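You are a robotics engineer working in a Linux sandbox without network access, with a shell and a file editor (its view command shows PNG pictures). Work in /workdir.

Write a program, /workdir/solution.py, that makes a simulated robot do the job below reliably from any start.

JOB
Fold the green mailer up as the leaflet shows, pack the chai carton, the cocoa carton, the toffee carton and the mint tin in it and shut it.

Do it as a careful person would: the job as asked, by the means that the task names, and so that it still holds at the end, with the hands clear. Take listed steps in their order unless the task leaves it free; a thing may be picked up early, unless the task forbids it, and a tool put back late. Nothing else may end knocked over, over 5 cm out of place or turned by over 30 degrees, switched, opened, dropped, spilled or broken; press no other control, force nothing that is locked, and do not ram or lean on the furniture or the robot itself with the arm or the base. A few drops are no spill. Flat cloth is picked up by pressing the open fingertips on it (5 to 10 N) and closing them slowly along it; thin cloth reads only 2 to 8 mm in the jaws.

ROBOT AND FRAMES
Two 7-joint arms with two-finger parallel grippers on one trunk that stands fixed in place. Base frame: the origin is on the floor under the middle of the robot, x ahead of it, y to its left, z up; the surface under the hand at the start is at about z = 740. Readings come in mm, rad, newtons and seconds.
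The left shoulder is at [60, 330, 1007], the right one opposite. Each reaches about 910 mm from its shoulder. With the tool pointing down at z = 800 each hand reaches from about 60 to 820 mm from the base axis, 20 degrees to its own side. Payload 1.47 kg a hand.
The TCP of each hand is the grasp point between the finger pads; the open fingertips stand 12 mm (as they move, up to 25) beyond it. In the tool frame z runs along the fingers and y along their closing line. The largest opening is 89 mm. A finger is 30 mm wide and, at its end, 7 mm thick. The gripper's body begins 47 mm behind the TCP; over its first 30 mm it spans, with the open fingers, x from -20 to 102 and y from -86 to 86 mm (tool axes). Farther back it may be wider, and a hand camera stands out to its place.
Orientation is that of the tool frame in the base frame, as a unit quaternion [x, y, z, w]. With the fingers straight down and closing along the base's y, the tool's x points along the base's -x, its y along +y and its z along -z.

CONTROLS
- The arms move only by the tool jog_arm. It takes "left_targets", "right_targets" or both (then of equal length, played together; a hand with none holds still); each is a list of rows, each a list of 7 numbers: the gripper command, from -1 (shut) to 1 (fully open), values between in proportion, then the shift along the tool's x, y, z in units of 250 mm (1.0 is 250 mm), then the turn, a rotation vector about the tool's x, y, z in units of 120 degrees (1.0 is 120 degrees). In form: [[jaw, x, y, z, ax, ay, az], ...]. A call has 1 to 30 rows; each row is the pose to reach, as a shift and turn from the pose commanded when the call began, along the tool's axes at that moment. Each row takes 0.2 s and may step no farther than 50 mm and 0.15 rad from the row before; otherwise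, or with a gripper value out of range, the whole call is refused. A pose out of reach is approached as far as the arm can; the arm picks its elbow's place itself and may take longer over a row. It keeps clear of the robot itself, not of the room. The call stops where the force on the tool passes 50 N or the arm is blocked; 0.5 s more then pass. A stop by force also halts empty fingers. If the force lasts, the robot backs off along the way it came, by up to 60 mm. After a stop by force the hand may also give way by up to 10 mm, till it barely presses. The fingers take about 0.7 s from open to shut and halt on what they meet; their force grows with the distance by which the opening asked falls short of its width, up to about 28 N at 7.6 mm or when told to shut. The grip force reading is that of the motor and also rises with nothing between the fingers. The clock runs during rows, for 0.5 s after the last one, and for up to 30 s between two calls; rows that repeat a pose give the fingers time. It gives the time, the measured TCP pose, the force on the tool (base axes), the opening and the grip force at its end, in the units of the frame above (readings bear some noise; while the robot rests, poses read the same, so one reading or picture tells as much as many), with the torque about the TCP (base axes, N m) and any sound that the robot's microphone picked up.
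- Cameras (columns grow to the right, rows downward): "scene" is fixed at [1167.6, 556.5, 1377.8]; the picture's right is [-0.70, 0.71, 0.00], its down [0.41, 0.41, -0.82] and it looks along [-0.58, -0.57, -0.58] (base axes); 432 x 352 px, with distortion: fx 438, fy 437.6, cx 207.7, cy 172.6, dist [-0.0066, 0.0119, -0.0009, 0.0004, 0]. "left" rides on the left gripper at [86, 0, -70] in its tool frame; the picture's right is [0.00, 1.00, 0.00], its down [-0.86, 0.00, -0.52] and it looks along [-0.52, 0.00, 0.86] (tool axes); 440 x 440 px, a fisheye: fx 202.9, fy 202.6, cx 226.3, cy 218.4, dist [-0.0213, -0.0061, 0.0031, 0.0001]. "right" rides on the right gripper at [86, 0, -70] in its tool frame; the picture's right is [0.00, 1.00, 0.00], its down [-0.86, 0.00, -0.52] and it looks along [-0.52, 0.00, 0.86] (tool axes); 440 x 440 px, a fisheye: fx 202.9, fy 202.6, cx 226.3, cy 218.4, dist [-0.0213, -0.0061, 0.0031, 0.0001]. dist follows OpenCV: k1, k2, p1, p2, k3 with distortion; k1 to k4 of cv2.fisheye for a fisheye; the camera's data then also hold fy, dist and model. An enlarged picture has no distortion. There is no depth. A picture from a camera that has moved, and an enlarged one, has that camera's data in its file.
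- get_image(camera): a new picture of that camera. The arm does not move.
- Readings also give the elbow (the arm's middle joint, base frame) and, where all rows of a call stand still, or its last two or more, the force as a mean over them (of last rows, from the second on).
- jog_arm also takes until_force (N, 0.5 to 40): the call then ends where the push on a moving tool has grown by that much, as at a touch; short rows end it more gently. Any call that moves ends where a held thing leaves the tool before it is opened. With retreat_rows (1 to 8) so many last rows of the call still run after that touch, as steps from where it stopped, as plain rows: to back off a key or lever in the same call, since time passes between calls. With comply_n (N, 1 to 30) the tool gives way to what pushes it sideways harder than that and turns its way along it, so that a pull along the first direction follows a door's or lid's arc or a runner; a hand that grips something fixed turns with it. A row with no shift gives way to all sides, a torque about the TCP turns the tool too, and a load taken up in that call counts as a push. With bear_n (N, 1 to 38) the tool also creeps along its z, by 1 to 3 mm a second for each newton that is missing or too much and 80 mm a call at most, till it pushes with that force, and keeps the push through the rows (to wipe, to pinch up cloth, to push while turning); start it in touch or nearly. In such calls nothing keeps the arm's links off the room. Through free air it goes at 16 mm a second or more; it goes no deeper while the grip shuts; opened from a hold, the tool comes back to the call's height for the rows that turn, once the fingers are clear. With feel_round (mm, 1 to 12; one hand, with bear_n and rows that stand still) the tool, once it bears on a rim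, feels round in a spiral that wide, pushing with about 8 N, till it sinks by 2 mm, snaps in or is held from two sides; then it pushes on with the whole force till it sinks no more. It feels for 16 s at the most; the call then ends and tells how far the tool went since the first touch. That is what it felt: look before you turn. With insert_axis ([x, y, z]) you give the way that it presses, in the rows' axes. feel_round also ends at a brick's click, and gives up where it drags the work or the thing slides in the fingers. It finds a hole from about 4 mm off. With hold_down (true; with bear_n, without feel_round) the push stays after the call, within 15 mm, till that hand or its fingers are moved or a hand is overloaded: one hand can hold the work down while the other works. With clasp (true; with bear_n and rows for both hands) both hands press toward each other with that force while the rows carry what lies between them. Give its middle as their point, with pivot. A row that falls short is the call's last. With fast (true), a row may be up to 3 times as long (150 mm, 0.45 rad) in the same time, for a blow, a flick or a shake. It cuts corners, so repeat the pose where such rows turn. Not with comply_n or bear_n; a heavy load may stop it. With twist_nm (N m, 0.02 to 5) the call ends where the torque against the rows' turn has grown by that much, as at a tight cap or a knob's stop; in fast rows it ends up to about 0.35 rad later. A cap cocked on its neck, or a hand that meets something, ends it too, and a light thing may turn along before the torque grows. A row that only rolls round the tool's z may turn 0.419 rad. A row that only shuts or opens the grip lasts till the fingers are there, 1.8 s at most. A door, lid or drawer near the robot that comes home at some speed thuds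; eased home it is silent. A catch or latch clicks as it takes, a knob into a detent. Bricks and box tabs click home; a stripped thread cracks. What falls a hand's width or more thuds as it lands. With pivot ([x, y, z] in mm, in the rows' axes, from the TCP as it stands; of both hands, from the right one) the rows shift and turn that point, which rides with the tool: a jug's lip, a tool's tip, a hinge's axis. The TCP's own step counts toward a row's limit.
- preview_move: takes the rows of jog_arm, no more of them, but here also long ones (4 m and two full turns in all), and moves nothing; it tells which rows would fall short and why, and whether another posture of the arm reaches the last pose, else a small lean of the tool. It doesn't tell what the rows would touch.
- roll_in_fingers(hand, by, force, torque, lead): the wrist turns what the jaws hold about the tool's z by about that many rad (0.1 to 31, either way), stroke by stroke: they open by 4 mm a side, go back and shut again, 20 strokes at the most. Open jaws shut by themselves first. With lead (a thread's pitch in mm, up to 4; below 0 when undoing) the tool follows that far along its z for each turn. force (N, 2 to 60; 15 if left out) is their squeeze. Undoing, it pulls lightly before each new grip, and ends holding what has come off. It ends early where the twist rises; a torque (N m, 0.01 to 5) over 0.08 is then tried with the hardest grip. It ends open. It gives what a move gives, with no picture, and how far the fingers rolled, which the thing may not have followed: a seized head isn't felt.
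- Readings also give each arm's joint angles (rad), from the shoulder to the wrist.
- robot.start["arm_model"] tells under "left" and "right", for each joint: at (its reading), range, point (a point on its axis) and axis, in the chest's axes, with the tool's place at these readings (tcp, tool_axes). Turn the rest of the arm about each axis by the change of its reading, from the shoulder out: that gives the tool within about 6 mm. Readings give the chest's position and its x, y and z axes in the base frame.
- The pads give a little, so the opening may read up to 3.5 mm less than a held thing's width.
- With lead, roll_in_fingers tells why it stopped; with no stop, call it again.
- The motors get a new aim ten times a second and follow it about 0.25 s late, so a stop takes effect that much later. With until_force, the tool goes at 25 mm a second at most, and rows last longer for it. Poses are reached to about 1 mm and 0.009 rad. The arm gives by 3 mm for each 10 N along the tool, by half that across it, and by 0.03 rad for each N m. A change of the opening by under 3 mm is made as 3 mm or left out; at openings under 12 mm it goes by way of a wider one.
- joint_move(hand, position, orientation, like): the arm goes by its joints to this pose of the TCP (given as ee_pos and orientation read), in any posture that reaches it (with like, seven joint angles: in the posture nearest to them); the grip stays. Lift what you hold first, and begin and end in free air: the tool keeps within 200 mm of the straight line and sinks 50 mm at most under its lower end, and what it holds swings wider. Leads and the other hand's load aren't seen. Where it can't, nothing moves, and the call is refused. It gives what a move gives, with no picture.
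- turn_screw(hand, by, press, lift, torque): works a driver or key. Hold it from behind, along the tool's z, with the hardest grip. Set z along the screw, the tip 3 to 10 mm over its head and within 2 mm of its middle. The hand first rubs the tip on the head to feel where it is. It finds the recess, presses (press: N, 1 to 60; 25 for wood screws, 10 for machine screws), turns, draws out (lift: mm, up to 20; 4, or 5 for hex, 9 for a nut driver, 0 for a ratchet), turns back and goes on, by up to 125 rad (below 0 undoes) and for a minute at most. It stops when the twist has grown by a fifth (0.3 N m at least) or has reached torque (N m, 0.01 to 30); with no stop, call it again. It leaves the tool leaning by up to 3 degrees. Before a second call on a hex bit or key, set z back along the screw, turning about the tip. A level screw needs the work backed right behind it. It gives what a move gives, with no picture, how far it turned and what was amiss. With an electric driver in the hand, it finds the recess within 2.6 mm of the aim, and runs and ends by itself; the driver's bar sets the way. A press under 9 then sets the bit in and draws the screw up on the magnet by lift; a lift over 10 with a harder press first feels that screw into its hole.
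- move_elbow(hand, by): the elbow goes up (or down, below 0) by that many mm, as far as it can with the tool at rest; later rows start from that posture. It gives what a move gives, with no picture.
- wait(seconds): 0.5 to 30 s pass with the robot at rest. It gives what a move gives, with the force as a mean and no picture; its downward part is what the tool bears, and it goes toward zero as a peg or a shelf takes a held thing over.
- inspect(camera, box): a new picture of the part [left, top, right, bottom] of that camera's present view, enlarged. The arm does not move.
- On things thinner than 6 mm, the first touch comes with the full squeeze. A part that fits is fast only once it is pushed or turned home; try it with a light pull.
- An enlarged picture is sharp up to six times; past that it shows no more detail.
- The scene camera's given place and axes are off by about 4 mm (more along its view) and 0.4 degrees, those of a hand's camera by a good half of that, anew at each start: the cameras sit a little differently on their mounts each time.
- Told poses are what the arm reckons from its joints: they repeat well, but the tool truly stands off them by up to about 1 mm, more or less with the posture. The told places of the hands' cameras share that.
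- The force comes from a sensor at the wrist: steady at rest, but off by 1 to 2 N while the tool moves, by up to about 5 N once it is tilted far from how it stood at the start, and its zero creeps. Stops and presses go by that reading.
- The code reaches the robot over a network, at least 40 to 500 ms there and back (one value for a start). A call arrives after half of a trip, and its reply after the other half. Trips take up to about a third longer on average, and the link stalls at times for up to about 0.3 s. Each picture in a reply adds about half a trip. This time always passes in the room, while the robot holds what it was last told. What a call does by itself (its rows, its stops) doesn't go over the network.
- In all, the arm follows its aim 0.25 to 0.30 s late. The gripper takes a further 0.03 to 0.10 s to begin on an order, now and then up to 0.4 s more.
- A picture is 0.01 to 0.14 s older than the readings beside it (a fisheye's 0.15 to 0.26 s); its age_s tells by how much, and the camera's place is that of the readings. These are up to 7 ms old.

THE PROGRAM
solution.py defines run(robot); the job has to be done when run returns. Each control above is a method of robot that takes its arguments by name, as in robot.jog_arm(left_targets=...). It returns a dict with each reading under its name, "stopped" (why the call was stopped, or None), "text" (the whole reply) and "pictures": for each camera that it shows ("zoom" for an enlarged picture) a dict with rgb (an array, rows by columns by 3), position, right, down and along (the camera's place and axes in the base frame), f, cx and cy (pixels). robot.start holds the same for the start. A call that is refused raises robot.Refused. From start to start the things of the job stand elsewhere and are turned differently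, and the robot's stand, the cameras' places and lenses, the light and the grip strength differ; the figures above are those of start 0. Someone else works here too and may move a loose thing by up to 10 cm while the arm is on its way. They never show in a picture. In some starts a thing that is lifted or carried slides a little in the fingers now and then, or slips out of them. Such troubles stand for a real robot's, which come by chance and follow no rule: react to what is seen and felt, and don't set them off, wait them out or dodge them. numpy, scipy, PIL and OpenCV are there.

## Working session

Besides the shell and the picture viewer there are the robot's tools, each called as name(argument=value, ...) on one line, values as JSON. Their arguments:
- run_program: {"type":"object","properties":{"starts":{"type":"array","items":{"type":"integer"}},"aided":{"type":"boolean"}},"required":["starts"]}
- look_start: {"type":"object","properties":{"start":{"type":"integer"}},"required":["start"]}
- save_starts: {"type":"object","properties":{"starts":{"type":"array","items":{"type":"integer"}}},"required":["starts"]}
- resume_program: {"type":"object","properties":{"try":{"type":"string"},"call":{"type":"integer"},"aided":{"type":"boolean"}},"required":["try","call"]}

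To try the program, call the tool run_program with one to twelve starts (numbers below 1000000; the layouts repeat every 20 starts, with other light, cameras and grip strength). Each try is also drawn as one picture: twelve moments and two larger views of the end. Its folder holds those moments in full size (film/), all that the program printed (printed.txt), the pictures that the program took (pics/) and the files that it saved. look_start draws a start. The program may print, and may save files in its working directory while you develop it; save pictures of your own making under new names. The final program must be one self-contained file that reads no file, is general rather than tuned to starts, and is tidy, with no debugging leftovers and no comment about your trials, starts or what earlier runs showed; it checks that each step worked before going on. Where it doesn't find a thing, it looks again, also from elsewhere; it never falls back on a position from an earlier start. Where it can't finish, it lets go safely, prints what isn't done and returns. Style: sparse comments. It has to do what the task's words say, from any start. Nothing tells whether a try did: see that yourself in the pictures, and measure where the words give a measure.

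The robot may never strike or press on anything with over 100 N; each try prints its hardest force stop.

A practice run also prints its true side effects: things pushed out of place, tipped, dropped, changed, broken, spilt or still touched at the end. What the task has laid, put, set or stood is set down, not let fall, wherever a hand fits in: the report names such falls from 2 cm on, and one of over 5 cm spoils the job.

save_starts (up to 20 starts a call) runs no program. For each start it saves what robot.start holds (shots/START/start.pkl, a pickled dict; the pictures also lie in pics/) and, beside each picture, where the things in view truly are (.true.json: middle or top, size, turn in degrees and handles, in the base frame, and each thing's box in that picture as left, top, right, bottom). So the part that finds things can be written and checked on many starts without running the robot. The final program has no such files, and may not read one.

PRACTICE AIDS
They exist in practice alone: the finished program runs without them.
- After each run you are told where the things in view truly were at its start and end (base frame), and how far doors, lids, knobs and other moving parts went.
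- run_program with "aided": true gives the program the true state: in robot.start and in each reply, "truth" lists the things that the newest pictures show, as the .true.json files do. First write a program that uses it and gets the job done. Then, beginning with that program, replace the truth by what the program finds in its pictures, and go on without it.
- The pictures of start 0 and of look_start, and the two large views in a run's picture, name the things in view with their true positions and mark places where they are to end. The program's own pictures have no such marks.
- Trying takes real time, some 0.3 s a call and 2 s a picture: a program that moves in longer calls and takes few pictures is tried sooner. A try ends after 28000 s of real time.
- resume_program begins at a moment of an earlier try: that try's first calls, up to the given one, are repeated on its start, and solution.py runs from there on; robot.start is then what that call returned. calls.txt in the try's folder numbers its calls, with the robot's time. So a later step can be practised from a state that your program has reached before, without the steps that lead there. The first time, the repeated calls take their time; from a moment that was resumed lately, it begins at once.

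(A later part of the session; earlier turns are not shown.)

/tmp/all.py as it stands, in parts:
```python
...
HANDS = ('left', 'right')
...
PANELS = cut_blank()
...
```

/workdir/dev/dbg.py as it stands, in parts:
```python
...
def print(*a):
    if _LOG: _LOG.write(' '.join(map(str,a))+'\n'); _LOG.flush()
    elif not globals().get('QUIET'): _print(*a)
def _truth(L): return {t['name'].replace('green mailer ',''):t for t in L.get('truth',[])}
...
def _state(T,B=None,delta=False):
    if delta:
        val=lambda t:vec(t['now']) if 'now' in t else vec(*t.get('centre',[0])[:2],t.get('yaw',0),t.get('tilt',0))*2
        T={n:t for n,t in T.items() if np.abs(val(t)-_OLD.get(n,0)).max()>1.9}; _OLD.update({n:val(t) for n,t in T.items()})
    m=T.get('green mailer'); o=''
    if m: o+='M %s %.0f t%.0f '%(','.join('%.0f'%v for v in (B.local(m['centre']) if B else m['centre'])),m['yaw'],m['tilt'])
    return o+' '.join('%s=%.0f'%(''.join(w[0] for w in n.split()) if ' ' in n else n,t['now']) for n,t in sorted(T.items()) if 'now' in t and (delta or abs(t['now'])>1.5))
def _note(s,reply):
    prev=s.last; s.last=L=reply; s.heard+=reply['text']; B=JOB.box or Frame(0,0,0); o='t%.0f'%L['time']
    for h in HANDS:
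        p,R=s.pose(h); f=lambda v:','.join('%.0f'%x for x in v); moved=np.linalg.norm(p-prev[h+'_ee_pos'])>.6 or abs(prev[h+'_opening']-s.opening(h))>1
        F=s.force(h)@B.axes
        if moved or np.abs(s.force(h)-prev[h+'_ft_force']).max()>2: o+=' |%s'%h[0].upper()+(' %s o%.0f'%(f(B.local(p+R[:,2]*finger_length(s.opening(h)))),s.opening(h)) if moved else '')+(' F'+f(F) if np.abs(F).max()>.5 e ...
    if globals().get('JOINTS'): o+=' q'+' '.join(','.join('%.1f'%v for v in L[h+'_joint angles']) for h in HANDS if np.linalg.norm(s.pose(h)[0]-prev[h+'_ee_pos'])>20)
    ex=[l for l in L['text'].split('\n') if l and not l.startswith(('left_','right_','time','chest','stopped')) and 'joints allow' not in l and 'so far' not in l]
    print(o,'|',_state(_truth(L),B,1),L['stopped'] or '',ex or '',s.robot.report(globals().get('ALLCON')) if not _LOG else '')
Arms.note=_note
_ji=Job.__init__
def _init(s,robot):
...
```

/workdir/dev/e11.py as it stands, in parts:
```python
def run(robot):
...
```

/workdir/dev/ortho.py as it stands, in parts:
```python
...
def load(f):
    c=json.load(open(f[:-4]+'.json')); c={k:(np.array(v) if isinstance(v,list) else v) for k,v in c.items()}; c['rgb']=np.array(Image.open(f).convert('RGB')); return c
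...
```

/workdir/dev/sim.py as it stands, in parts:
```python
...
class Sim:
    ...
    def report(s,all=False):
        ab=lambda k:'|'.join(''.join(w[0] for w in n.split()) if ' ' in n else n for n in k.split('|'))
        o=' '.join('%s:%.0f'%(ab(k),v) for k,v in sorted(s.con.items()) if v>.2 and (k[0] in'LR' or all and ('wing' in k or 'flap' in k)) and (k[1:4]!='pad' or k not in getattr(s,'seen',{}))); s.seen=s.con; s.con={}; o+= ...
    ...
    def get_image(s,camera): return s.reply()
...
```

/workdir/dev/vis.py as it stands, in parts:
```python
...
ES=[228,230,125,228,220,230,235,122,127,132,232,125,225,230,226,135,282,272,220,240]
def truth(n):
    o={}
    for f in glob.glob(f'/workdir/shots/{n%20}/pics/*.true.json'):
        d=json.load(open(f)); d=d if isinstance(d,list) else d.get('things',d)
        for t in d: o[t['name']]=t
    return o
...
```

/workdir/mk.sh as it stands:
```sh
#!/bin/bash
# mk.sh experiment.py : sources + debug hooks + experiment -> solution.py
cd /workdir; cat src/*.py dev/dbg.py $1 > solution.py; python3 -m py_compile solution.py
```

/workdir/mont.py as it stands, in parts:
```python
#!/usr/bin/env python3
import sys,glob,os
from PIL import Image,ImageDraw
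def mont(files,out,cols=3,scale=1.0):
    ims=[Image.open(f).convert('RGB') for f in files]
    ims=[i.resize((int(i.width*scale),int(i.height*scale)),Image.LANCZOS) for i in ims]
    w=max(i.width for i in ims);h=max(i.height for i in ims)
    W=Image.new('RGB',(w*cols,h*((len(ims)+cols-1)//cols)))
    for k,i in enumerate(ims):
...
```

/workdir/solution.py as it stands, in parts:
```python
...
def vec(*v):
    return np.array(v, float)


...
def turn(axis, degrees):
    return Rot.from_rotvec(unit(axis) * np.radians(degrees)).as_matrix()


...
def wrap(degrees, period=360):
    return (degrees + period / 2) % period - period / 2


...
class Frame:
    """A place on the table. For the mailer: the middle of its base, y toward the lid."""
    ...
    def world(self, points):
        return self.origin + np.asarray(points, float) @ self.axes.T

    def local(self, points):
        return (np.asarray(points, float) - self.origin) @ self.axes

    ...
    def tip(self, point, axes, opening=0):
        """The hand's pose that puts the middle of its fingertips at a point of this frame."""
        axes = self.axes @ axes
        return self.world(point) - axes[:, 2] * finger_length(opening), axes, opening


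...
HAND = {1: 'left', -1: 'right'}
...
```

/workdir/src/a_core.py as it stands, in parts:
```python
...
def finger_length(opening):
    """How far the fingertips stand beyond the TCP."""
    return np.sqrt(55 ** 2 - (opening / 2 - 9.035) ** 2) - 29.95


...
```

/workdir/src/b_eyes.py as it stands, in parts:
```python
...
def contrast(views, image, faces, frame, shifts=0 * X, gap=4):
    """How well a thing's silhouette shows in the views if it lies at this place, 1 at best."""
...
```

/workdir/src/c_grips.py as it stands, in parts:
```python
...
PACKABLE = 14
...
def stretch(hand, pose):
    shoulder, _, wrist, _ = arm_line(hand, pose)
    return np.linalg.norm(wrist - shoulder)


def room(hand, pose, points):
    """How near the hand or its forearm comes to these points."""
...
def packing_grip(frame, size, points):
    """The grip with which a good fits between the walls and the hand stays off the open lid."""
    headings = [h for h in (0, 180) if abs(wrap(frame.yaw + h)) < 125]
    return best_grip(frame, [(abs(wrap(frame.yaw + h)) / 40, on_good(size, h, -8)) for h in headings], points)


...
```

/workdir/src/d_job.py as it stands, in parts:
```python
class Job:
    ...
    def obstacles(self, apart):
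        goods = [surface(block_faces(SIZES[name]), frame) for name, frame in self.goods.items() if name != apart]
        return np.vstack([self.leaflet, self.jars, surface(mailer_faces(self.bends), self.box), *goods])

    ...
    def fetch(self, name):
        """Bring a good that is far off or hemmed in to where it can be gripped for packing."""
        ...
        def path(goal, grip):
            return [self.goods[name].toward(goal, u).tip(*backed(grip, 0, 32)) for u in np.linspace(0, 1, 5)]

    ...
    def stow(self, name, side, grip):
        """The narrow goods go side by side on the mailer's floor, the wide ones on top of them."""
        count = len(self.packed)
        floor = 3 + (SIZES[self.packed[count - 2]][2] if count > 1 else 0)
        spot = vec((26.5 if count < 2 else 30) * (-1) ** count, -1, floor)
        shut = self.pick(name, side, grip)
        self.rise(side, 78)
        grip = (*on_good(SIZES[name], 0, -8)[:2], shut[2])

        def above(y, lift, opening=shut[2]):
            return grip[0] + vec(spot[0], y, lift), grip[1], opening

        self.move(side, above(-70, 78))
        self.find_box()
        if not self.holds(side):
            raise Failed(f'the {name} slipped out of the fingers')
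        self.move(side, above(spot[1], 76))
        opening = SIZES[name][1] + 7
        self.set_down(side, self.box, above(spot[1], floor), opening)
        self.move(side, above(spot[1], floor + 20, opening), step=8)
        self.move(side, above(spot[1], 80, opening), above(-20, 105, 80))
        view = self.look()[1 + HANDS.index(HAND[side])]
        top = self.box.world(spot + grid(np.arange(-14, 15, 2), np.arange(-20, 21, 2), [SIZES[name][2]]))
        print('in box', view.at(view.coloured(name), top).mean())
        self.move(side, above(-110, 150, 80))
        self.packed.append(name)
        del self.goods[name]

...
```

```bash
cd /workdir && sed -i 's/on_good(SIZES\[name\], 0, -8)\[:2\]/on_good(SIZES[name], -90, -8)[:2]/' src/d_job.py && python3 - <<'E'
s=open('dev/dbg.py').read()
s=s[:s.index('_ji=Job.__init__')]
s=s.replace("o='t%.0f'%L['time']","o='#%d t%.0f'%(_N[0],L['time'])").replace(",s.robot.report(globals().get('ALLCON')) if not _LOG else ''","")
s=s.replace("    return o+' '.join(","    for n in SIZES:\n        if n in T: o+='%s %s %.0f t%.0f '%(n[:4],','.join('%.0f'%v for v in B.local(T[n]['centre'])),T[n]['yaw'],T[n]['tilt'])\n    return o+' '.join(")
s=s.replace("t.get('centre',[0])[:2]","t.get('centre',[0])").replace("t.get('tilt',0))*2","t.get('tilt',0))")
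s+='''import pickle,time as _time
_N=[0]; _T={}; _S={}
class _Proxy:
    def __init__(s,r): s.r=r; s.start=r.start; s.Refused=r.Refused
    def __getattr__(s,n):
        def f(**k):
            _N[0]+=1; r=getattr(s.r,n)(**k); _T.update(_truth(r)); return r
        return f
_ji=Job.__init__
def _init(s,robot):
    global JOB; JOB=s; s.box=None; _ji(s,_Proxy(robot))
    if globals().get('STATE'):
        d=pickle.loads(STATE); s.mounts=d['mounts']; s.box=Frame(*d['box']); s.goods={n:Frame(*f) for n,f in d['goods'].items()}; s.arms.aim=d['aim']; _N[0]=d['n']
        for k in ('edge','leaflet','jars','bends','packed'): setattr(s,k,d[k])
Job.__init__=_init
def _dump(s,name):
    if not s.box: return
    fr=lambda f:(*f.origin[:2],f.yaw)
    _S[_N[0]]=name,pickle.dumps(dict(n=_N[0],mounts=s.mounts,box=fr(s.box),goods={n:fr(f) for n,f in s.goods.items()},aim=s.arms.aim,**{k:getattr(s,k) for k in ('edge','leaflet','jars','bends','packed')}))
    pickle.dump(_S,open('states.pkl','wb'))
def _err(f,n,p=360):
    if not f: return 'NONE'
    t=_T.get(n); return '%.0f,%.0f,%.0f s%.2f'%(*f.origin[:2],f.yaw,getattr(f,'score',0))+(' err %.1f,%.1f,%.1f'%(*(f.origin-t['centre'])[:2],wrap(f.yaw-t['yaw'],p)) if t else '')
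_fm,_fg,_fb=find_mailer,find_good,find_bend
def find_mailer(v,faces,e):
    t=_time.process_time(); f=_fm(v,faces,e)
    if f: f.score=contrast(v,green,faces,f)[0]
    print('  SEE #%d box'%_N[0],_err(f,'green mailer'),'gap %.1f'%f.gap(e) if f else '','%.1fs'%(_time.process_time()-t)); return f
def find_good(v,name,*a,**k):
    f=_fg(v,name,*a,**k); print('  SEE #%d'%_N[0],name,_err(f,name,180)); return f
def find_bend(v,fr,b,p):
    a=_fb(v,fr,b,p); print('  BEND',p,a); return a
def zoom(j,P=(0,0,50),size=330):
    r=j.arms.robot
    if not hasattr(j,'_sc'): j._sc=r.start['pictures'].get('scene') or r.get_image(camera='scene')['pictures']['scene']
    c=j._sc; d=j.box.world(P)-c['position']; z=d@c['along']; u,v=c['cx']+c['f']*(d@c['right'])/z,c['cy']+c['f']*(d@c['down'])/z; w=min(170,c['f']*size/2/z)
    u=np.clip(u,w,432-w);v=np.clip(v,w,352-w); r=r.inspect(camera='scene',box=[int(u-w),int(v-w),int(u+w),int(v+w)])
def _wrap(step):
    def f(j):
        _dump(j,step.__name__); print('STEP',step.__name__,'#%d t%.0f'%(_N[0],j.arms.last['time']))
        try: step(j)
        except Failed as e: print('FAILED',e); raise
        except Exception:
            import traceback; print('FAILED',traceback.format_exc()); raise
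        finally:
            if j.box: zoom(j); print('END',_err(j.box,'green mailer'),'E%.0f'%(j.edge or 0),_state(_T,j.box))
    return f
_names=[s.__name__ for _,s in STEPS]
STEPS=[(n,_wrap(s)) for n,s in STEPS]
def only(a,b='shut'):
    global STEPS; STEPS=STEPS[_names.index(a):_names.index(b)+1]
'''
open('dev/dbg.py','w').write(s)
open('res.py','w').write('''#!/usr/bin/env python3
# res.py run step [last step] : build a solution.py that resumes there; prints the call number
import sys,pickle,os
S=pickle.load(open(f'/workdir/runs/{sys.argv[1]}/states.pkl','rb')); n,(name,b)=[k for k in S.items() if k[1][0]==sys.argv[2]][-1]
open('/tmp/res.py','w').write(f'STATE={b!r}\\nonly(*{sys.argv[2:4]!r})\\n'+(open(sys.argv[4]).read() if len(sys.argv)>4 else '')); os.system('/workdir/mk.sh /tmp/res.py'); print('call',n)
''')
E
chmod +x res.py; cat > /tmp/p.py <<'E'
import sys; sys.path.insert(0,'/workdir/dev')
from vis import *
class Stop(Exception): pass
for n in map(int,sys.argv[1:]):
    T=truth(n); E=ES[n]+4; j=Job.__new__(Job); j.edge=E; j.box=Frame(475,np.clip(0,E-180,E-110),90); j.packed=[]
    j.bends={k:90 for k in PANELS if k[0] not in('base','lid','tuck','wing')}
    j.goods={g:Frame(*T[g]['centre'][:2],T[g]['yaw']) for g in SIZES}
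    j.leaflet=np.array([(x,E-468-u*.5,740+u*.86) for x in range(350,790,16) for u in range(0,330,16)])
    jx=max(890,max(f.origin[0]+65 for f in j.goods.values() if E-330<f.origin[1]<E-90))
    j.jars=np.array([vec(jx+i,E-128-84*k,740)+turn(Z,a)@vec(26,0,z) for i in (0,80) for k in range(3) for a in range(0,360,30) for z in range(10,81,14)])
    o=''; t=time.time()
    for g in SIZES:
        P=j.obstacles(g); c,w=packing_grip(j.goods[g],SIZES[g],P)
        if c<PACKABLE: o+=' | direct %d c%.0f'%(w[0],c)
        else:
            L=[]; import vis; vis.print=lambda *a:L.append(a)
            def pick(name,side,grip): L.append((side,grip)); raise Stop
            j.pick=pick
            try: j.fetch(g)
            except Stop:
                s,gr=L[2]; p=j.goods[g].tip(*gr); o+=' | %d lean%.0f d%.0f r%.0f c%.0f ->%d,%d c%.0f'%(s,np.degrees(np.arccos(-gr[1][2,2])),stretch(HAND[s],p),room(HAND[s],p,P),L[0][2],*L[1][1][:2],L[1][3])
            except Failed as e: o+=' | FAIL %s'%e
        del j.goods[g]
    print(n,o,'%.0fs'%(time.time()-t))
E
(python3 /tmp/p.py 0 1 2 3 4 5 6 7 8 9 > /tmp/a.txt 2>&1 & python3 /tmp/p.py 10 11 12 13 14 15 16 17 18 19 > /tmp/b.txt 2>&1; wait); cat /tmp/a.txt /tmp/b.txt
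```

```text
0  | -1 lean45 d610 r23 c6 ->680,-96 c15 | -1 lean45 d579 r13 c17 ->680,-66 c11 | -1 lean55 d612 r15 c9 ->705,84 c10 | -1 lean15 d581 r37 c2 ->705,-156 c4 2s
1  | -1 lean55 d620 r18 c15 ->680,56 c9 | -1 lean15 d600 r48 c3 ->705,-124 c5 | 1 lean35 d594 r22 c5 ->630,56 c12 | direct 1 c6 2s
2  | direct -1 c1 | -1 lean25 d590 r22 c3 ->705,-229 c6 | 1 lean25 d590 r67 c2 ->705,41 c10 | -1 lean55 d574 r12 c13 ->705,-109 c10 1s
3  | direct -1 c-0 | -1 lean45 d611 r16 c9 ->655,-36 c9 | 1 lean15 d599 r29 c2 ->705,144 c5 | -1 lean15 d594 r44 c1 ->680,-96 c7 1s
4  | 1 lean25 d612 r14 c14 ->705,106 c8 | -1 lean25 d579 r40 c2 ->680,-164 c7 | 1 lean35 d595 r24 c5 ->705,136 c8 | -1 lean15 d569 r81 c1 ->655,-104 c5 1s
5  | -1 lean45 d619 r6 c29 ->680,-154 c16 | -1 lean0 d606 r54 c-0 ->655,-64 c3 | -1 lean15 d585 r38 c0 ->680,-154 c5 | 1 lean25 d593 r50 c2 ->680,116 c7 2s
6  | -1 lean15 d573 r22 c1 ->655,-59 c7 | direct -1 c-1 | 1 lean15 d601 r63 c0 ->705,151 c4 | -1 lean25 d600 r63 c3 ->705,-29 c8 2s
7  | -1 lean0 d592 r56 c-2 ->705,-232 c1 | -1 lean55 d550 r15 c16 ->705,-142 c8 | -1 lean55 d593 r2 c35 ->705,-262 c11 | 1 lean45 d600 r26 c6 ->680,-52 c10 1s
8  | -1 lean25 d605 r17 c1 ->655,-227 c10 | direct -1 c0 | direct -1 c1 | -1 lean45 d603 r13 c14 ->705,-257 c11 1s
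9  | -1 lean15 d596 r39 c-0 ->705,-222 c4 | -1 lean25 d584 r46 c4 ->705,-102 c6 | 1 lean45 d615 r19 c9 ->680,48 c18 | -1 lean25 d593 r13 c6 ->705,-252 c8 3s
10  | -1 lean15 d590 r43 c1 ->680,-122 c6 | -1 lean45 d592 r14 c12 ->680,-152 c8 | 1 lean45 d594 r18 c7 ->705,148 c14 | -1 lean45 d602 r13 c13 ->705,28 c11 2s
11  | -1 lean15 d565 r46 c1 ->680,-109 c3 | direct -1 c1 | 1 lean55 d634 r-3 c65 ->655,11 c35 | 1 lean45 d599 r31 c6 ->705,41 c11 5s
12  | direct -1 c6 | -1 lean25 d613 r25 c4 ->680,-99 c8 | 1 lean25 d594 r45 c1 ->705,141 c10 | 1 lean35 d600 r34 c4 ->705,51 c10 1s
13  | -1 lean15 d603 r68 c2 ->655,26 c6 | -1 lean35 d598 r31 c3 ->705,-94 c12 | 1 lean35 d594 r30 c5 ->705,146 c8 | direct -1 c-1 1s
14  | -1 lean35 d601 r35 c4 ->680,-128 c10 | 1 lean35 d603 r12 c8 ->705,142 c11 | -1 lean25 d599 r30 c1 ->680,-158 c8 | 1 lean45 d598 r17 c11 ->680,112 c10 2s
15  | direct -1 c0 | direct -1 c-1 | -1 lean15 d587 r32 c3 ->705,-99 c4 | -1 lean35 d611 r31 c6 ->705,-129 c9 0s
16  | -1 lean45 d615 r-4 c45 ->680,-72 c16 | 1 lean55 d634 r-8 c85 ->705,198 c15 | 1 lean55 d599 r14 c11 ->705,108 c12 | -1 lean35 d599 r54 c4 ->705,-72 c8 1s
17  | direct 1 c-1 | -1 lean35 d603 r13 c8 ->630,-22 c14 | 1 lean25 d613 r30 c4 ->705,38 c9 | direct -1 c-0 2s
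18  | -1 lean15 d569 r54 c1 ->705,-74 c4 | -1 lean35 d607 r18 c5 ->705,-164 c9 | direct 1 c10 | 1 lean45 d612 r19 c7 ->705,-104 c10 1s
19  | 1 lean35 d603 r23 c4 ->705,36 c11 | -1 lean25 d612 r50 c3 ->680,-144 c7 | 1 lean15 d607 r34 c1 ->630,96 c9 | direct 1 c1 1s
```

```bash
cd /workdir && cat > dev/smoke.py <<'E'
import sys,pickle; sys.path.insert(0,'/workdir/dev')
from vis import *
import vis
P='/workdir/runs/024_start20/pics/'
class Fake:
    class Refused(Exception): pass
    def __init__(s):
        s.start=pickle.load(open('/workdir/shots/0/start.pkl','rb')); s.L=dict(s.start); s.n=0; s.t=0; s.pics=0
        s.q={'scene':['000_scene','001_scene','001_scene','012_scene'],'left':['000_left','003_left','007_left','010_left'],'right':['000_right','004_right','008_right','011_right']}
    def wait(s,seconds): s.t+=seconds; s.n+=1; return dict(s.L)
    def get_image(s,camera):
        s.pics+=1; q=s.q[camera]; return {'pictures':{camera:load(P+(q.pop(0) if len(q)>1 else q[0])+'.png')}}
    def jog_arm(s,**k):
        s.n+=1; s.t+=.8+.2*max(len(v) for v in k.values() if isinstance(v,list))
        for h in HANDS:
            if h+'_targets' in k:
                R=np.array(k[h+'_targets']); D=np.diff(np.vstack([np.zeros(7),R]),axis=0); assert np.linalg.norm(D[:,1:4],axis=1).max()<.2 and len(R)<=30
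                r=Rot.from_quat(s.L[h+'_orientation']); p=s.L[h+'_ee_pos']=s.L[h+'_ee_pos']+r.apply(R[-1,1:4]*250); s.L[h+'_orientation']=(r*Rot.from_rotvec(R[-1,4:]*np.radians(120))).as_quat()
                o=(R[-1,0]+1)*44.5; s.L[h+'_opening']=o+(15 if round(o+16,3) in(36,40,54,55,58,60) else 8 if o<1 else 0); s.L[h+'_ft_force']=[0,0,max(0,743+finger_length(o)-p[2])*3.3]
        s.L.update(stopped=None,text='heard: click',time=s.t); return dict(s.L)
fm=vis.find_mailer; c=[0]
def f(v,faces,e):
    c[0]+=1
    if c[0]==1: t=time.time(); print(fm(v,faces,e).gap(e),find_bend0(v,e,{},('front',0)),time.time()-t)
    return e
vis.find_mailer=f; find_bend0=vis.find_bend; vis.find_bend=lambda v,f,b,p:b.get(p,0)
sl=Job.slide
def slide(j,shift): sl(j,shift); j.box=Frame(*(j.box.origin+shift)[:2],j.box.yaw)
Job.slide=slide; fg=vis.find_good; vis.find_good=lambda v,n,s,near=None,**k:(fg(v,n,s,near,**k),near)[near is not None]
r=Fake(); run(r); print('calls',r.n,'time',r.t,'pics',r.pics)
E
python3 dev/smoke.py && echo > /tmp/none.py && ./mk.sh /tmp/none.py
```

```text
118.63620734157548 130 2.0074219703674316
ears 90 90
ears 90 90
pack mint tin inf
fetch mint tin 6.584269236427378
  to [705.         -70.13765699 740.        ] 82.45358779481332 14.903818686312514
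pack mint tin 1.7372837352054495
in box 0.0
pack toffee carton inf
fetch toffee carton 16.708860871431995
  to [680.         -70.13765699 740.        ] 98.355243957259 10.945581608538001
pack toffee carton 1.3397423311443069
in box 0.0
pack chai carton inf
fetch chai carton 22.90590856867103
  to [655.          49.86234301 740.        ] 59.03059955118781 12.310422936381848
pack chai carton 1.0509691776847128
in box 0.0
pack cocoa carton 17.14844329325862
fetch cocoa carton 2.4529988938334255
  to [ 705.         -160.13765699  740.        ] 92.5789278686958 4.109742107675256
pack cocoa carton 0.7180778255466229
in box 0.0
flaps 0 72 92 92
The mailer is folded, packed and shut.
calls 241 time 486.4999999999999 pics 111
```

run_program(starts=[40,46,47,53], aided=true)

```text
start 40: the program ran to its end; ended at 298 s after 188 calls; force stops 0; side effects: mint pack was dropped, not set down; mint tin was let fall 8 cm into its place; picture: runs/025_start40/film.png
truly, at the start (base frame, mm): green mailer middle [598.0, 99.0, 741.0], turned -169.0 degrees; chai carton middle [819.0, 47.0, 751.0], turned -152.0 degrees; green mailer inside top [599.0, 95.0, 743.0], turned -169.0 degrees; cocoa carton middle [753.0, -141.0, 750.0], turned -87.0 degrees; toffee carton middle [818.0, -46.0, 750.0], turned 98.0 degrees; mint tin middle [873.0, -157.0, 749.0], turned -69.0 degrees; green mailer front wall middle [583.0, 178.0, 741.0], turned to 0.0 degrees (shut 90.0, open 0.0); green mailer left front ear middle [689.0, 197.0, 741.0], turned to -0.0 degrees (shut 90.0, open 0.0); green mailer right front ear middle [478.0, 157.0, 741.0], turned to -0.0 degrees (shut 90.0, open 0.0); green mailer left outer wall middle [714.0, 121.0, 741.0], turned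 to -0.0 degrees (shut 90.0, open 0.0); green mailer left wall top middle [745.0, 127.0, 741.0], turned to -0.0 degrees (shut 90.0, open 0.0); green mailer right outer wall middle [483.0, 77.0, 741.0], turned to -0.0 degrees (shut 90.0, open 0.0); leaflet middle [571.0, -339.0, 873.0], turned -180.0 degrees; green mailer left inner wall middle [776.0, 133.0, 741.0], turned to -0.0 degrees (shut 90.0, open 0.0); green mailer back wall middle [613.0, 20.0, 741.0], turned to -0.0 degrees (shut 90.0, open 0.0); green mailer right wall top middle [451.0, 71.0, 741.0], turned to -0.0 degrees (shut 90.0, open 0.0)
truly, at the end (base frame, mm): green mailer middle [475.0, 50.0, 741.0], turned 90.0 degrees; chai carton middle [819.0, 47.0, 751.0], turned -152.0 degrees; green mailer inside top [471.0, 50.0, 743.0], turned 90.0 degrees; cocoa carton middle [753.0, -141.0, 750.0], turned -87.0 degrees; toffee carton middle [818.0, -46.0, 750.0], turned 98.0 degrees; mint tin middle [571.0, 33.0, 749.0], turned 8.0 degrees; green mailer front wall middle [527.0, 50.0, 770.0], turned to 89.2 degrees (shut 90.0, open 0.0); green mailer left wall top middle [476.0, -35.0, 800.0], turned to 79.4 degrees (shut 90.0, open 0.0); green mailer right front ear middle [505.0, 135.0, 769.0], turned to 89.4 degrees (shut 90.0, open 0.0); green mailer right wall top middle [475.0, 135.0, 800.0], turned to 80.6 degrees (shut 90.0, open 0.0); green mailer left inner wall middle [475.0, -31.0, 773.0], turned to 99.8 degrees (shut 90.0, open 0.0); green mailer lid middle [424.0, 50.0, 849.0], turned to 0.4 degrees (shut 90.0, open 0.0); green mailer left outer wall middle [476.0, -39.0, 771.0], turned to 89.6 degrees (shut 90.0, open 0.0); green mailer right inner wall middle [475.0, 131.0, 772.0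], turned to 98.6 degrees (shut 90.0, open 0.0); green mailer tuck flap middle [424.0, 50.0, 925.0], turned to 0.0 degrees (shut 90.0, open 0.0); green mailer right outer wall middle [475.0, 138.0, 771.0], turned to 89.6 degrees (shut 90.0, open 0.0)
truly, parts that move: green mailer front wall turns from 90 (shut) to 0 (open) degrees: 0 at the start, 0 to 148.4 on the way, 89.2 at the end; green mailer left front ear turns from 90 (shut) to 0 (open) degrees: -0 at the start, -27.8 to 159 on the way, 89.4 at the end; green mailer right front ear turns from 90 (shut) to 0 (open) degrees: -0 at the start, -27.8 to 159.5 on the way, 89.4 at the end; green mailer left outer wall turns from 90 (shut) to 0 (open) degrees: -0 at the start, -0 to 90.5 on the way, 89.6 at the end; green mailer left wall top turns from 90 (shut) to 0 (open) degrees: -0 at the start, -0 to 92.7 on the way, 79.4 at the end; green mailer right outer wall turns from 90 (shut) to 0 (open) degrees: -0 at the start, -4.2 to 90.5 on the way, 89.6 at the end; green mailer left inner wall turns from 90 (shut) to 0 (open) degrees: -0 at the start, -0 to 110.3 on the way, 99.8 at the end; green mailer back wall turns from 90 (shut) to 0 (open) degrees: -0 at the start, -0 to 136.4 on the way, 89.9 at the end

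start 46: the program ran to its end; ended at 145 s after 95 calls; force stops 0; side effects: none; picture: runs/025_start46/film.png
truly, at the start (base frame, mm): green mailer middle [487.0, 80.0, 741.0], turned 138.0 degrees; chai carton middle [740.0, 167.0, 751.0], turned 54.0 degrees; green mailer inside top [484.0, 77.0, 743.0], turned 138.0 degrees; cocoa carton middle [757.0, -4.0, 750.0], turned 4.0 degrees; toffee carton middle [649.0, -152.0, 750.0], turned -141.0 degrees; mint tin middle [730.0, -114.0, 749.0], turned 166.0 degrees; leaflet middle [546.0, -329.0, 873.0], turned -174.0 degrees; green mailer right front ear middle [461.0, 211.0, 741.0], turned to -0.0 degrees (shut 90.0, open 0.0); green mailer right wall top middle [376.0, 181.0, 741.0], turned to -0.0 degrees (shut 90.0, open 0.0); green mailer right outer wall middle [400.0, 159.0, 741.0], turned to -0.0 degrees (shut 90.0, open 0.0); green mailer right inner wall middle [353.0, 202.0, 741.0], turned to -0.0 degrees (shut 90.0, open 0.0); green mailer left lid wing middle [452.0, -104.0, 741.0], turned to 0.0 degrees (shut 90.0, open 0.0); green mailer front wall middle [541.0, 140.0, 741.0], turned to 0.0 degrees (shut 90.0, open 0.0); green mailer left back ear middle [513.0, -50.0, 741.0], turned to 0.0 degrees (shut 90.0, open 0.0); green mailer left inner wall middle [621.0, -41.0, 741.0], turned to -0.0 degrees (shut 90.0, open 0.0); green mailer right back ear middle [354.0, 94.0, 741.0], turned to 0.0 degrees (shut 90.0, open 0.0)
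truly, at the end (base frame, mm): green mailer middle [481.0, 155.0, 741.0], turned 90.0 degrees; chai carton middle [740.0, 167.0, 751.0], turned 54.0 degrees; green mailer inside top [477.0, 155.0, 743.0], turned 90.0 degrees; cocoa carton middle [757.0, -4.0, 750.0], turned 4.0 degrees; toffee carton middle [649.0, -152.0, 750.0], turned -141.0 degrees; mint tin middle [730.0, -114.0, 749.0], turned 166.0 degrees; green mailer right lid wing middle [409.0, 254.0, 848.0], turned to 0.3 degrees (shut 90.0, open 0.0); green mailer right back ear middle [425.0, 263.0, 768.0], turned to -0.1 degrees (shut 90.0, open 0.0); green mailer tuck flap middle [394.0, 156.0, 921.0], turned to -0.0 degrees (shut 90.0, open 0.0); green mailer lid middle [408.0, 156.0, 847.0], turned to 0.5 degrees (shut 90.0, open 0.0); green mailer right wall top middle [482.0, 305.0, 740.0], turned to -1.4 degrees (shut 90.0, open 0.0); green mailer right outer wall middle [482.0, 272.0, 741.0], turned to -1.6 degrees (shut 90.0, open 0.0); green mailer right inner wall middle [483.0, 336.0, 738.0], turned to -1.0 degrees (shut 90.0, open 0.0); green mailer right front ear middle [540.0, 261.0, 769.0], turned to -12.8 degrees (shut 90.0, open 0.0); green mailer back wall middle [424.0, 155.0, 770.0], turned to 78.4 degrees (shut 90.0, open 0.0); green mailer front wall middle [534.0, 155.0, 770.0], turned to 87.4 degrees (shut 90.0, open 0.0)
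truly, parts that move: green mailer right front ear turns from 90 (shut) to 0 (open) degrees: -0 at the start, -27.8 to 0.1 on the way, -12.8 at the end; green mailer right wall top turns from 90 (shut) to 0 (open) degrees: -0 at the start, -1.4 to -0 on the way, -1.4 at the end; green mailer right outer wall turns from 90 (shut) to 0 (open) degrees: -0 at the start, -4.3 to 0.3 on the way, -1.6 at the end; green mailer right inner wall turns from 90 (shut) to 0 (open) degrees: -0 at the start, -1.1 to -0 on the way, -1 at the end; green mailer left lid wing turns from 90 (shut) to 0 (open) degrees: 0 at the start, 0 to 0.2 on the way, 0.2 at the end; green mailer front wall turns from 90 (shut) to 0 (open) degrees: 0 at the start, 0 to 148 on the way, 87.4 at the end; green mailer left back ear turns from 90 (shut) to 0 (open) degrees: 0 at the start, -1.3 to 0.4 on the way, -1.3 at the end; green mailer left inner wall turns from 90 (shut) to 0 (open) degrees: -0 at the start, -0 to -0 on the way, 0 at the end

start 47: the program ran to its end; ended at 209 s after 139 calls; force stops 0; side effects: none; picture: runs/025_start47/film.png
truly, at the start (base frame, mm): green mailer middle [521.0, -86.0, 741.0], turned 30.0 degrees; chai carton middle [881.0, -280.0, 751.0], turned -121.0 degrees; green mailer inside top [519.0, -82.0, 743.0], turned 30.0 degrees; cocoa carton middle [799.0, -17.0, 750.0], turned 133.0 degrees; toffee carton middle [817.0, -117.0, 750.0], turned 93.0 degrees; mint tin middle [719.0, -222.0, 749.0], turned -20.0 degrees; leaflet middle [499.0, -416.0, 873.0], turned 179.0 degrees; green mailer left front ear middle [468.0, -208.0, 741.0], turned to -0.0 degrees (shut 90.0, open 0.0); green mailer front wall middle [561.0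, -155.0, 741.0], turned to 0.0 degrees (shut 90.0, open 0.0); green mailer tuck flap middle [405.0, 118.0, 741.0], turned to -0.0 degrees (shut 90.0, open 0.0); green mailer lid middle [442.0, 52.0, 741.0], turned to -0.0 degrees (shut 90.0, open 0.0); green mailer right lid wing middle [527.0, 102.0, 741.0], turned to 0.0 degrees (shut 90.0, open 0.0); green mailer left outer wall middle [420.0, -144.0, 741.0], turned to -0.0 degrees (shut 90.0, open 0.0); green mailer back wall middle [481.0, -16.0, 741.0], turned to -0.0 degrees (shut 90.0, open 0.0); green mailer left wall top middle [391.0, -160.0, 741.0], turned to -0.0 degrees (shut 90.0, open 0.0); green mailer right front ear middle [654.0, -101.0, 741.0], turned to -0.0 degrees (shut 90.0, open 0.0)
truly, at the end (base frame, mm): green mailer middle [481.0, 57.0, 741.0], turned 89.0 degrees; chai carton middle [881.0, -280.0, 751.0], turned -121.0 degrees; green mailer inside top [477.0, 57.0, 743.0], turned 89.0 degrees; cocoa carton middle [799.0, -17.0, 750.0], turned 133.0 degrees; toffee carton middle [817.0, -117.0, 750.0], turned 93.0 degrees; mint tin middle [719.0, -222.0, 749.0], turned -20.0 degrees; green mailer right lid wing middle [409.0, 156.0, 848.0], turned to 0.3 degrees (shut 90.0, open 0.0); green mailer right back ear middle [425.0, 165.0, 769.0], turned to 0.1 degrees (shut 90.0, open 0.0); green mailer tuck flap middle [393.0, 58.0, 921.0], turned to 0.3 degrees (shut 90.0, open 0.0); green mailer lid middle [408.0, 58.0, 847.0], turned to 0.4 degrees (shut 90.0, open 0.0); green mailer right wall top middle [483.0, 207.0, 740.0], turned to -1.2 degrees (shut 90.0, open 0.0); green mailer right outer wall middle [483.0, 175.0, 741.0], turned to -1.5 degrees (shut 90.0, open 0.0); green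 mailer right inner wall middle [483.0, 239.0, 738.0], turned to -0.9 degrees (shut 90.0, open 0.0); green mailer right front ear middle [540.0, 163.0, 769.0], turned to -12.9 degrees (shut 90.0, open 0.0); green mailer left lid wing middle [407.0, -40.0, 848.0], turned to 0.3 degrees (shut 90.0, open 0.0); green mailer back wall middle [424.0, 58.0, 770.0], turned to 78.2 degrees (shut 90.0, open 0.0)
truly, parts that move: green mailer left front ear turns from 90 (shut) to 0 (open) degrees: -0 at the start, -27.8 to 0.4 on the way, -12.9 at the end; green mailer front wall turns from 90 (shut) to 0 (open) degrees: 0 at the start, -0.1 to 148.4 on the way, 87.7 at the end; green mailer tuck flap turns from 90 (shut) to 0 (open) degrees: -0 at the start, -0 to 0.3 on the way, 0.3 at the end; green mailer lid turns from 90 (shut) to 0 (open) degrees: -0 at the start, -0 to 0.7 on the way, 0.4 at the end; green mailer right lid wing turns from 90 (shut) to 0 (open) degrees: 0 at the start, 0 to 0.3 on the way, 0.3 at the end; green mailer left outer wall turns from 90 (shut) to 0 (open) degrees: -0 at the start, -0 to 0.3 on the way, 0.3 at the end; green mailer back wall turns from 90 (shut) to 0 (open) degrees: -0 at the start, -0.1 to 136.3 on the way, 78.2 at the end; green mailer left wall top turns from 90 (shut) to 0 (open) degrees: -0 at the start, -0 to 0.1 on the way, 0.1 at the end

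start 53: the program ran to its end; ended at 163 s after 97 calls; force stops 0; side effects: none; picture: runs/025_start53/film.png
truly, at the start (base frame, mm): green mailer middle [500.0, 158.0, 741.0], turned -178.0 degrees; chai carton middle [818.0, 134.0, 751.0], turned -131.0 degrees; green mailer inside top [500.0, 154.0, 743.0], turned -178.0 degrees; cocoa carton middle [671.0, -167.0, 750.0], turned -156.0 degrees; toffee carton middle [842.0, -145.0, 750.0], turned -173.0 degrees; mint tin middle [718.0, 16.0, 749.0], turned 24.0 degrees; green mailer front wall middle [497.0, 238.0, 741.0], turned to -0.0 degrees (shut 90.0, open 0.0); green mailer right front ear middle [389.0, 233.0, 741.0], turned to -0.0 degrees (shut 90.0, open 0.0); green mailer right outer wall middle [383.0, 153.0, 741.0], turned to -0.0 degrees (shut 90.0, open 0.0); green mailer tuck flap middle [510.0, -76.0, 741.0], turned to -0.0 degrees (shut 90.0, open 0.0); green mailer right wall top middle [350.0, 152.0, 741.0], turned to -0.0 degrees (shut 90.0, open 0.0); green mailer left front ear middle [604.0, 242.0, 741.0], turned to -0.0 degrees (shut 90.0, open 0.0); green mailer right inner wall middle [319.0, 150.0, 741.0], turned to -0.0 degrees (shut 90.0, open 0.0); green mailer right lid wing middle [409.0, -6.0, 741.0], turned to 0.0 degrees (shut 90.0, open 0.0); green mailer back wall middle [503.0, 78.0, 741.0], turned to -0.0 degrees (shut 90.0, open 0.0); green mailer lid middle [507.0, -1.0, 741.0], turned to -0.0 degrees (shut 90.0, open 0.0)
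truly, at the end (base frame, mm): green mailer middle [485.0, 154.0, 741.0], turned 90.0 degrees; chai carton middle [818.0, 134.0, 751.0], turned -131.0 degrees; green mailer inside top [481.0, 154.0, 743.0], turned 90.0 degrees; cocoa carton middle [671.0, -167.0, 750.0], turned -156.0 degrees; toffee carton middle [842.0, -145.0, 750.0], turned -173.0 degrees; mint tin middle [718.0, 16.0, 749.0], turned 24.0 degrees; green mailer right lid wing middle [432.0, 252.0, 850.0], turned to 0.3 degrees (shut 90.0, open 0.0); green mailer left lid wing middle [432.0, 56.0, 850.0], turned to 0.2 degrees (shut 90.0, open 0.0); green mailer tuck flap middle [431.0, 154.0, 925.0], turned to -0.0 degrees (shut 90.0, open 0.0); green mailer left wall top middle [485.0, 69.0, 800.0], turned to 76.3 degrees (shut 90.0, open 0.0); green mailer lid middle [432.0, 154.0, 849.0], turned to 0.4 degrees (shut 90.0, open 0.0); green mailer right back ear middle [433.0, 261.0, 769.0], turned to 0.7 degrees (shut 90.0, open 0.0); green mailer left inner wall middle [485.0, 72.0, 773.0], turned to 102.7 degrees (shut 90.0, open 0.0); green mailer left outer wall middle [485.0, 65.0, 771.0], turned to 89.7 degrees (shut 90.0, open 0.0); green mailer left front ear middle [516.0, 69.0, 771.0], turned to 89.4 degrees (shut 90.0, open 0.0); green mailer left back ear middle [455.0, 69.0, 769.0], turned to 89.5 degrees (shut 90.0, open 0.0)
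truly, parts that move: green mailer front wall turns from 90 (shut) to 0 (open) degrees: -0 at the start, -0 to 148.5 on the way, 84.6 at the end; green mailer right front ear turns from 90 (shut) to 0 (open) degrees: -0 at the start, -27.8 to -0 on the way, -12.9 at the end; green mailer right outer wall turns from 90 (shut) to 0 (open) degrees: -0 at the start, -4.6 to 0.4 on the way, -1.6 at the end; green mailer tuck flap turns from 90 (shut) to 0 (open) degrees: -0 at the start, -0 to -0 on the way, -0 at the end; green mailer right wall top turns from 90 (shut) to 0 (open) degrees: -0 at the start, -1.5 to -0 on the way, -1.4 at the end; green mailer left front ear turns from 90 (shut) to 0 (open) degrees: -0 at the start, -27.8 to 155.5 on the way, 89.4 at the end; green mailer right inner wall turns from 90 (shut) to 0 (open) degrees: -0 at the start, -1.1 to -0 on the way, -1.1 at the end; green mailer right lid wing turns from 90 (shut) to 0 (open) degrees: 0 at the start, 0 to 0.4 on the way, 0.3 at the end
```

```bash
cd /workdir; for n in 46 47 53; do echo == $n; grep -E "SEE|BEND|FAILED|STEP" runs/025_start$n/log.txt | cut -c1-160; grep -B4 FAILED runs/025_start$n/log.txt | head -4 | cut -c1-260; done
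```

```text
== 46
STEP survey #0 t0
STEP fold_front #15 t13
  SEE #26 box 464,146,135 s0.65 err 0.4,0.1,0.2 gap 69.7 1.9s
  SEE #36 box 456,161,135 s0.64 err -0.0,0.2,0.2 gap 17.3 1.6s
  SEE #46 box 454,166,135 s0.65 err 0.2,-0.0,0.1 gap 5.1 1.5s
  SEE #52 box 454,166,135 s0.54 err -0.3,-0.5,0.1 gap 0.7 1.4s
STEP fold_back #64 t87
  SEE #70 box 489,149,60 s0.66 err -1.5,0.8,-0.2 gap 0.6 1.4s
  BEND ('front', 0) 130
  SEE #76 box 490,148,60 s0.57 err -0.7,0.1,-0.2 gap 1.0 2.0s
STEP fold_right #84 t127
  SEE #89 box 479,154,90 s0.60 err 0.1,-2.4,-0.2 gap 2.2 1.8s
FAILED stopped in row 5 (right hand): the arm was blocked (forearm on something outside); the commanded pose is now the measured one
#85 t130 |R -201,0,171 o60 F1,0,1 T-7,23,-3 |   
#86 t131 |   
  SEE #89 box 479,154,90 s0.60 err 0.1,-2.4,-0.2 gap 2.2 1.8s
#90 t136 |R -207,46,121 o0 F1,0,2 T-7,29,-3 |  stopped in row 5 (right hand): the arm was blocked (forearm on something outside); the commanded pose is now the measured one ['the right forearm leant on something, up to 48 N']
== 47
STEP survey #0 t0
STEP fold_front #15 t13
  SEE #27 box 487,-59,28 s0.62 err 0.2,0.9,0.2 gap 43.4 1.7s
  SEE #40 box 511,-33,64 s0.70 err 0.0,0.6,-0.0 gap 5.4 1.2s
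  SEE #53 box 527,14,116 s0.66 err 0.7,-1.4,-0.5 gap 26.2 1.9s
  SEE #66 box 519,38,147 s0.71 err -0.5,0.6,0.6 gap 10.1 1.6s
  SEE #78 box 471,55,146 s0.63 err -0.1,1.1,-0.4 gap 50.8 1.6s
  SEE #90 box 464,61,146 s0.61 err 0.1,0.9,0.6 gap 9.0 1.5s
  SEE #96 box 464,61,146 s0.54 err 0.1,1.0,0.6 gap 0.1 1.0s
STEP fold_back #108 t148
  SEE #114 box 491,52,60 s0.63 err -0.1,1.0,-0.1 gap 1.0 1.8s
  BEND ('front', 0) 130
  SEE #120 box 491,52,60 s0.56 err 0.2,1.2,0.0 gap 0.3 1.3s
STEP fold_right #128 t191
  SEE #133 box 481,57,90 s0.63 err 1.0,0.4,0.2 gap 1.5 1.7s
FAILED stopped in row 7 (right hand): the arm was blocked (forearm on something outside); the commanded pose is now the measured one
#129 t194 |R -201,0,171 o60 F1,-0,-0 |   
#130 t195 |   
  SEE #133 box 481,57,90 s0.63 err 1.0,0.4,0.2 gap 1.5 1.7s
#134 t201 |R -178,67,65 o0 F0,-0,-1 |  stopped in row 7 (right hand): the arm was blocked (forearm on something outside); the commanded pose is now the measured one ['the right forearm leant on something, up to 36 N']
== 53
STEP survey #0 t0
STEP fold_front #15 t12
  SEE #26 box 501,165,182 s0.64 err 1.2,1.1,0.1 gap 7.0 1.8s
  SEE #32 box 501,165,182 s0.54 err 1.0,0.6,0.0 gap 0.6 1.5s
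STEP fold_back #44 t60
  SEE #50 box 492,149,60 s0.58 err 0.7,0.7,-0.4 gap 3.0 1.7s
  BEND ('front', 0) 130
  SEE #56 box 492,148,60 s0.51 err 0.8,0.3,-0.5 gap 0.4 1.4s
STEP fold_right #64 t98
  SEE #69 box 479,152,89 s0.55 err -0.2,-0.3,-0.7 gap 2.1 1.2s
  SEE #81 box 480,152,90 s0.57 err -0.2,-0.8,-0.2 gap 1.3 1.9s
  BEND ('back ear', -1) 95
  BEND ('front ear', -1) 90
FAILED the tab did not click into its slot
#89 t152 |R F-1,3,5 T1,9,24 |   
#90 t153 |R F-2,4,10 T-4,7,27 |   
#91 t154 |R -84,-8,21 o10 F-3,6,15 T6,11,29 | liw=109  
#92 t155 |R F-3,8,19 T19,14,32 | lwt=72  
```

```bash
cd /workdir && sed '/STEP pack/,$d' runs/025_start40/log.txt | grep -E "SEE|BEND|FAILED|STEP|END" | cut -c1-160;  sed -n '/STEP pack/,$p' runs/025_start40/log.txt | cut -c1-260
```

```text
STEP survey #0 t0
END 599,100,191 s0.00 err 1.0,0.9,-0.0 E231 M 1,1,1 -169 t0 mint -220,304,9 -69 t0 toff -187,185,10 98 t0 chai -206,94,11 -152 t0 coco -105,266,10 -87 t0 
STEP fold_front #15 t12
  SEE #27 box 532,154,187 s0.61 err -0.0,0.7,0.4 gap 86.0 1.6s
  SEE #38 box 513,167,187 s0.60 err 0.1,0.5,-0.2 gap 22.8 1.8s
  SEE #48 box 507,171,187 s0.60 err -0.4,0.2,0.6 gap 8.0 1.5s
  SEE #54 box 508,171,187 s0.49 err 0.9,0.2,0.5 gap 1.4 1.0s
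END 508,171,187 s0.49 err 0.9,0.2,0.5 E231 M 1,0,2 -174 t0 mint -325,367,9 -69 t0 toff -283,251,10 98 t0 chai -295,159,11 -152 t0 coco -208,338,10 -87 t0 fw=90 
STEP fold_back #66 t83
  SEE #72 box 489,149,60 s0.51 err 0.5,0.1,0.2 gap 0.6 1.7s
  BEND ('front', 0) 130
  SEE #78 box 491,149,60 s0.46 err 1.6,0.1,0.0 gap 1.2 1.5s
END 480,156,90 s0.00 err 1.0,-0.2,0.0 E231 M 0,1,1 90 t0 mint -313,-393,9 -69 t0 toff -202,-338,10 98 t0 chai -109,-339,11 -152 t0 coco -297,-273,10 -87 t0 bw=9
STEP fold_right #86 t124
  SEE #91 box 479,156,90 s0.51 err 0.4,0.1,0.1 gap 0.7 2.6s
  SEE #103 box 480,156,90 s0.60 err 0.9,-0.3,-0.0 gap 0.7 1.9s
  BEND ('back ear', -1) 125
  BEND ('front ear', -1) 105
END 480,156,90 s0.60 err 0.9,0.7,-0.0 E231 M -1,1,2 90 t0 mint -313,-393,9 -69 t0 toff -202,-338,10 98 t0 chai -109,-339,11 -152 t0 coco -297,-273,10 -87 t0 bw=
STEP fold_left #116 t186
  SEE #121 box 478,155,90 s0.49 err -0.5,0.2,-0.3 gap 1.6 1.2s
  SEE #133 box 478,155,90 s0.49 err -0.6,0.2,-0.3 gap 0.1 1.1s
  BEND ('back ear', 1) 90
  BEND ('front ear', 1) 90
END 475,51,90 s0.00 err 0.0,0.8,0.0 E231 M -1,-0,1 90 t0 mint -208,-398,9 -69 t0 toff -97,-343,10 98 t0 chai -4,-344,11 -152 t0 coco -192,-278,10 -87 t0 bw=90 f
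STEP pack #147 t247
#148 t248 |R -131,-100,170 o60 F-0,-1,-0 |   
  SEE #151 box 476,50,90 s0.42 err 1.0,-0.3,-0.4 gap 1.5 1.7s
#152 t254 |L 74,-270,179 o88 F-0,-1,0 |R -188,-272,179 o89 F-0,-1,-0 |   
#153 t255 |   
  SEE #156 mint tin 873,-156,112 s0.53 err 0.2,1.0,1.1
  SEE #156 toffee carton 818,-45,98 s0.18 err 0.3,1.0,-0.3
  SEE #156 chai carton 819,48,29 s0.74 err -0.3,0.8,0.6
  SEE #156 cocoa carton 753,-140,94 s0.49 err 0.2,0.6,0.7
pack mint tin inf
fetch mint tin 6.561648545130465
  to [705.         -69.17248857 740.        ] 82.05799452669598 14.86666562881044
#157 t262 |L 305,-47,270 o88 F-1,-1,1 |   
#158 t264 |L 307,-47,270 o88 F-0,-1,1 |R -215,-371,52 o76 F-0,-1,-0 |   
#159 t265 |R -215,-371,50 o76 F-0,-1,-0 |   
  SEE #162 mint tin 874,-157,108 s0.31 err 0.8,0.4,-3.4
#163 t267 |R -203,-404,16 o76 F-0,-1,-0 |   
#164 t269 |R -203,-405,15 o55 F0,-1,-0 |   
#165 t272 |R -119,-234,49 o55 F-0,-2,-1 | mint -118,-227,43 -94 t0   
#166 t273 |R -118,-233,28 o55 F-0,-1,-1 | mint -118,-227,22 -94 t0   
#167 t275 |R -118,-234,16 o55 F-0,-1,-1 | mint -118,-227,9 -94 t0   
#168 t276 |R -118,-230,19 o76 F-0,-1,-0 |   
#169 t278 |R -117,-222,159 o76 F-0,-2,-0 T16,-3,-2 |   
#170 t279 |   
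  SEE #173 mint tin 703,-70,83 s0.40 err 1.4,0.4,-1.8
pack mint tin 1.7253881163900444
#174 t281 |   
#175 t285 |R -124,-228,55 o59 F-1,-1,1 T17,-10,3 |   
#176 t286 |   
  SEE #179 mint tin 703,-70,85 s0.46 err 1.0,0.4,-0.4
#180 t288 |R -117,-228,5 o59 F-0,-1,-0 |   
#181 t290 |R -118,-228,5 o36 F-0,-1,-1 | mint -120,-228,12 -95 t0   
#182 t291 |R -117,-227,83 o36 F-0,-1,-1 | mint -119,-228,90 -95 t0   
#183 t294 |R -3,-101,83 o36 F-0,-1,-1 | mint -4,-103,90 -19 t0   ['right hand out of reach, approached as far as the arm can: row 10 (row 10: joint 1 at its end (1 is at the shoulder); short by 8.0 mm and 0.07 rad)']
retry a pose was out of reach
#184 t295 |R -3,-102,85 o48 F-0,-1,-0 | mint -16,-95,9 8 t0   
#185 t296 |R -5,-104,93 o48 F-0,-0,-1 |   ['right hand out of reach, approached as far as the arm can: row 1 (row 1: joint 1 at its end (1 is at the shoulder); short by 9.0 mm and 0.0 rad)']
FAILED a pose was out of reach
END 476,50,90 s0.42 err 1.0,-0.3,-0.4 E231 M 0,1,1 90 t0 mint -16,-95,9 8 t0 toff -93,-343,10 98 t0 chai -0,-343,11 -152 t0 coco -189,-278,10 -87 t0 bw=90 fw=89 lbe=90 lfe=89 liw=100 low=90 lwt=79 rbe=90 rfe=89 riw=99 row=90 rwt=81
Not done: packing the goods, folding the lid's flaps, shutting the lid (a pose was out of reach).
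#187 t297 |R -5,-104,95 o60 F-0,-0,-1 |   
#188 t298 |R -7,-106,104 o60 F-0,-1,-1 |   ['right hand out of reach, approached as far as the arm can: row 1 (row 1: joint 1 at its end (1 is at the shoulder); short by 9.0 mm and 0.0 rad)']
```

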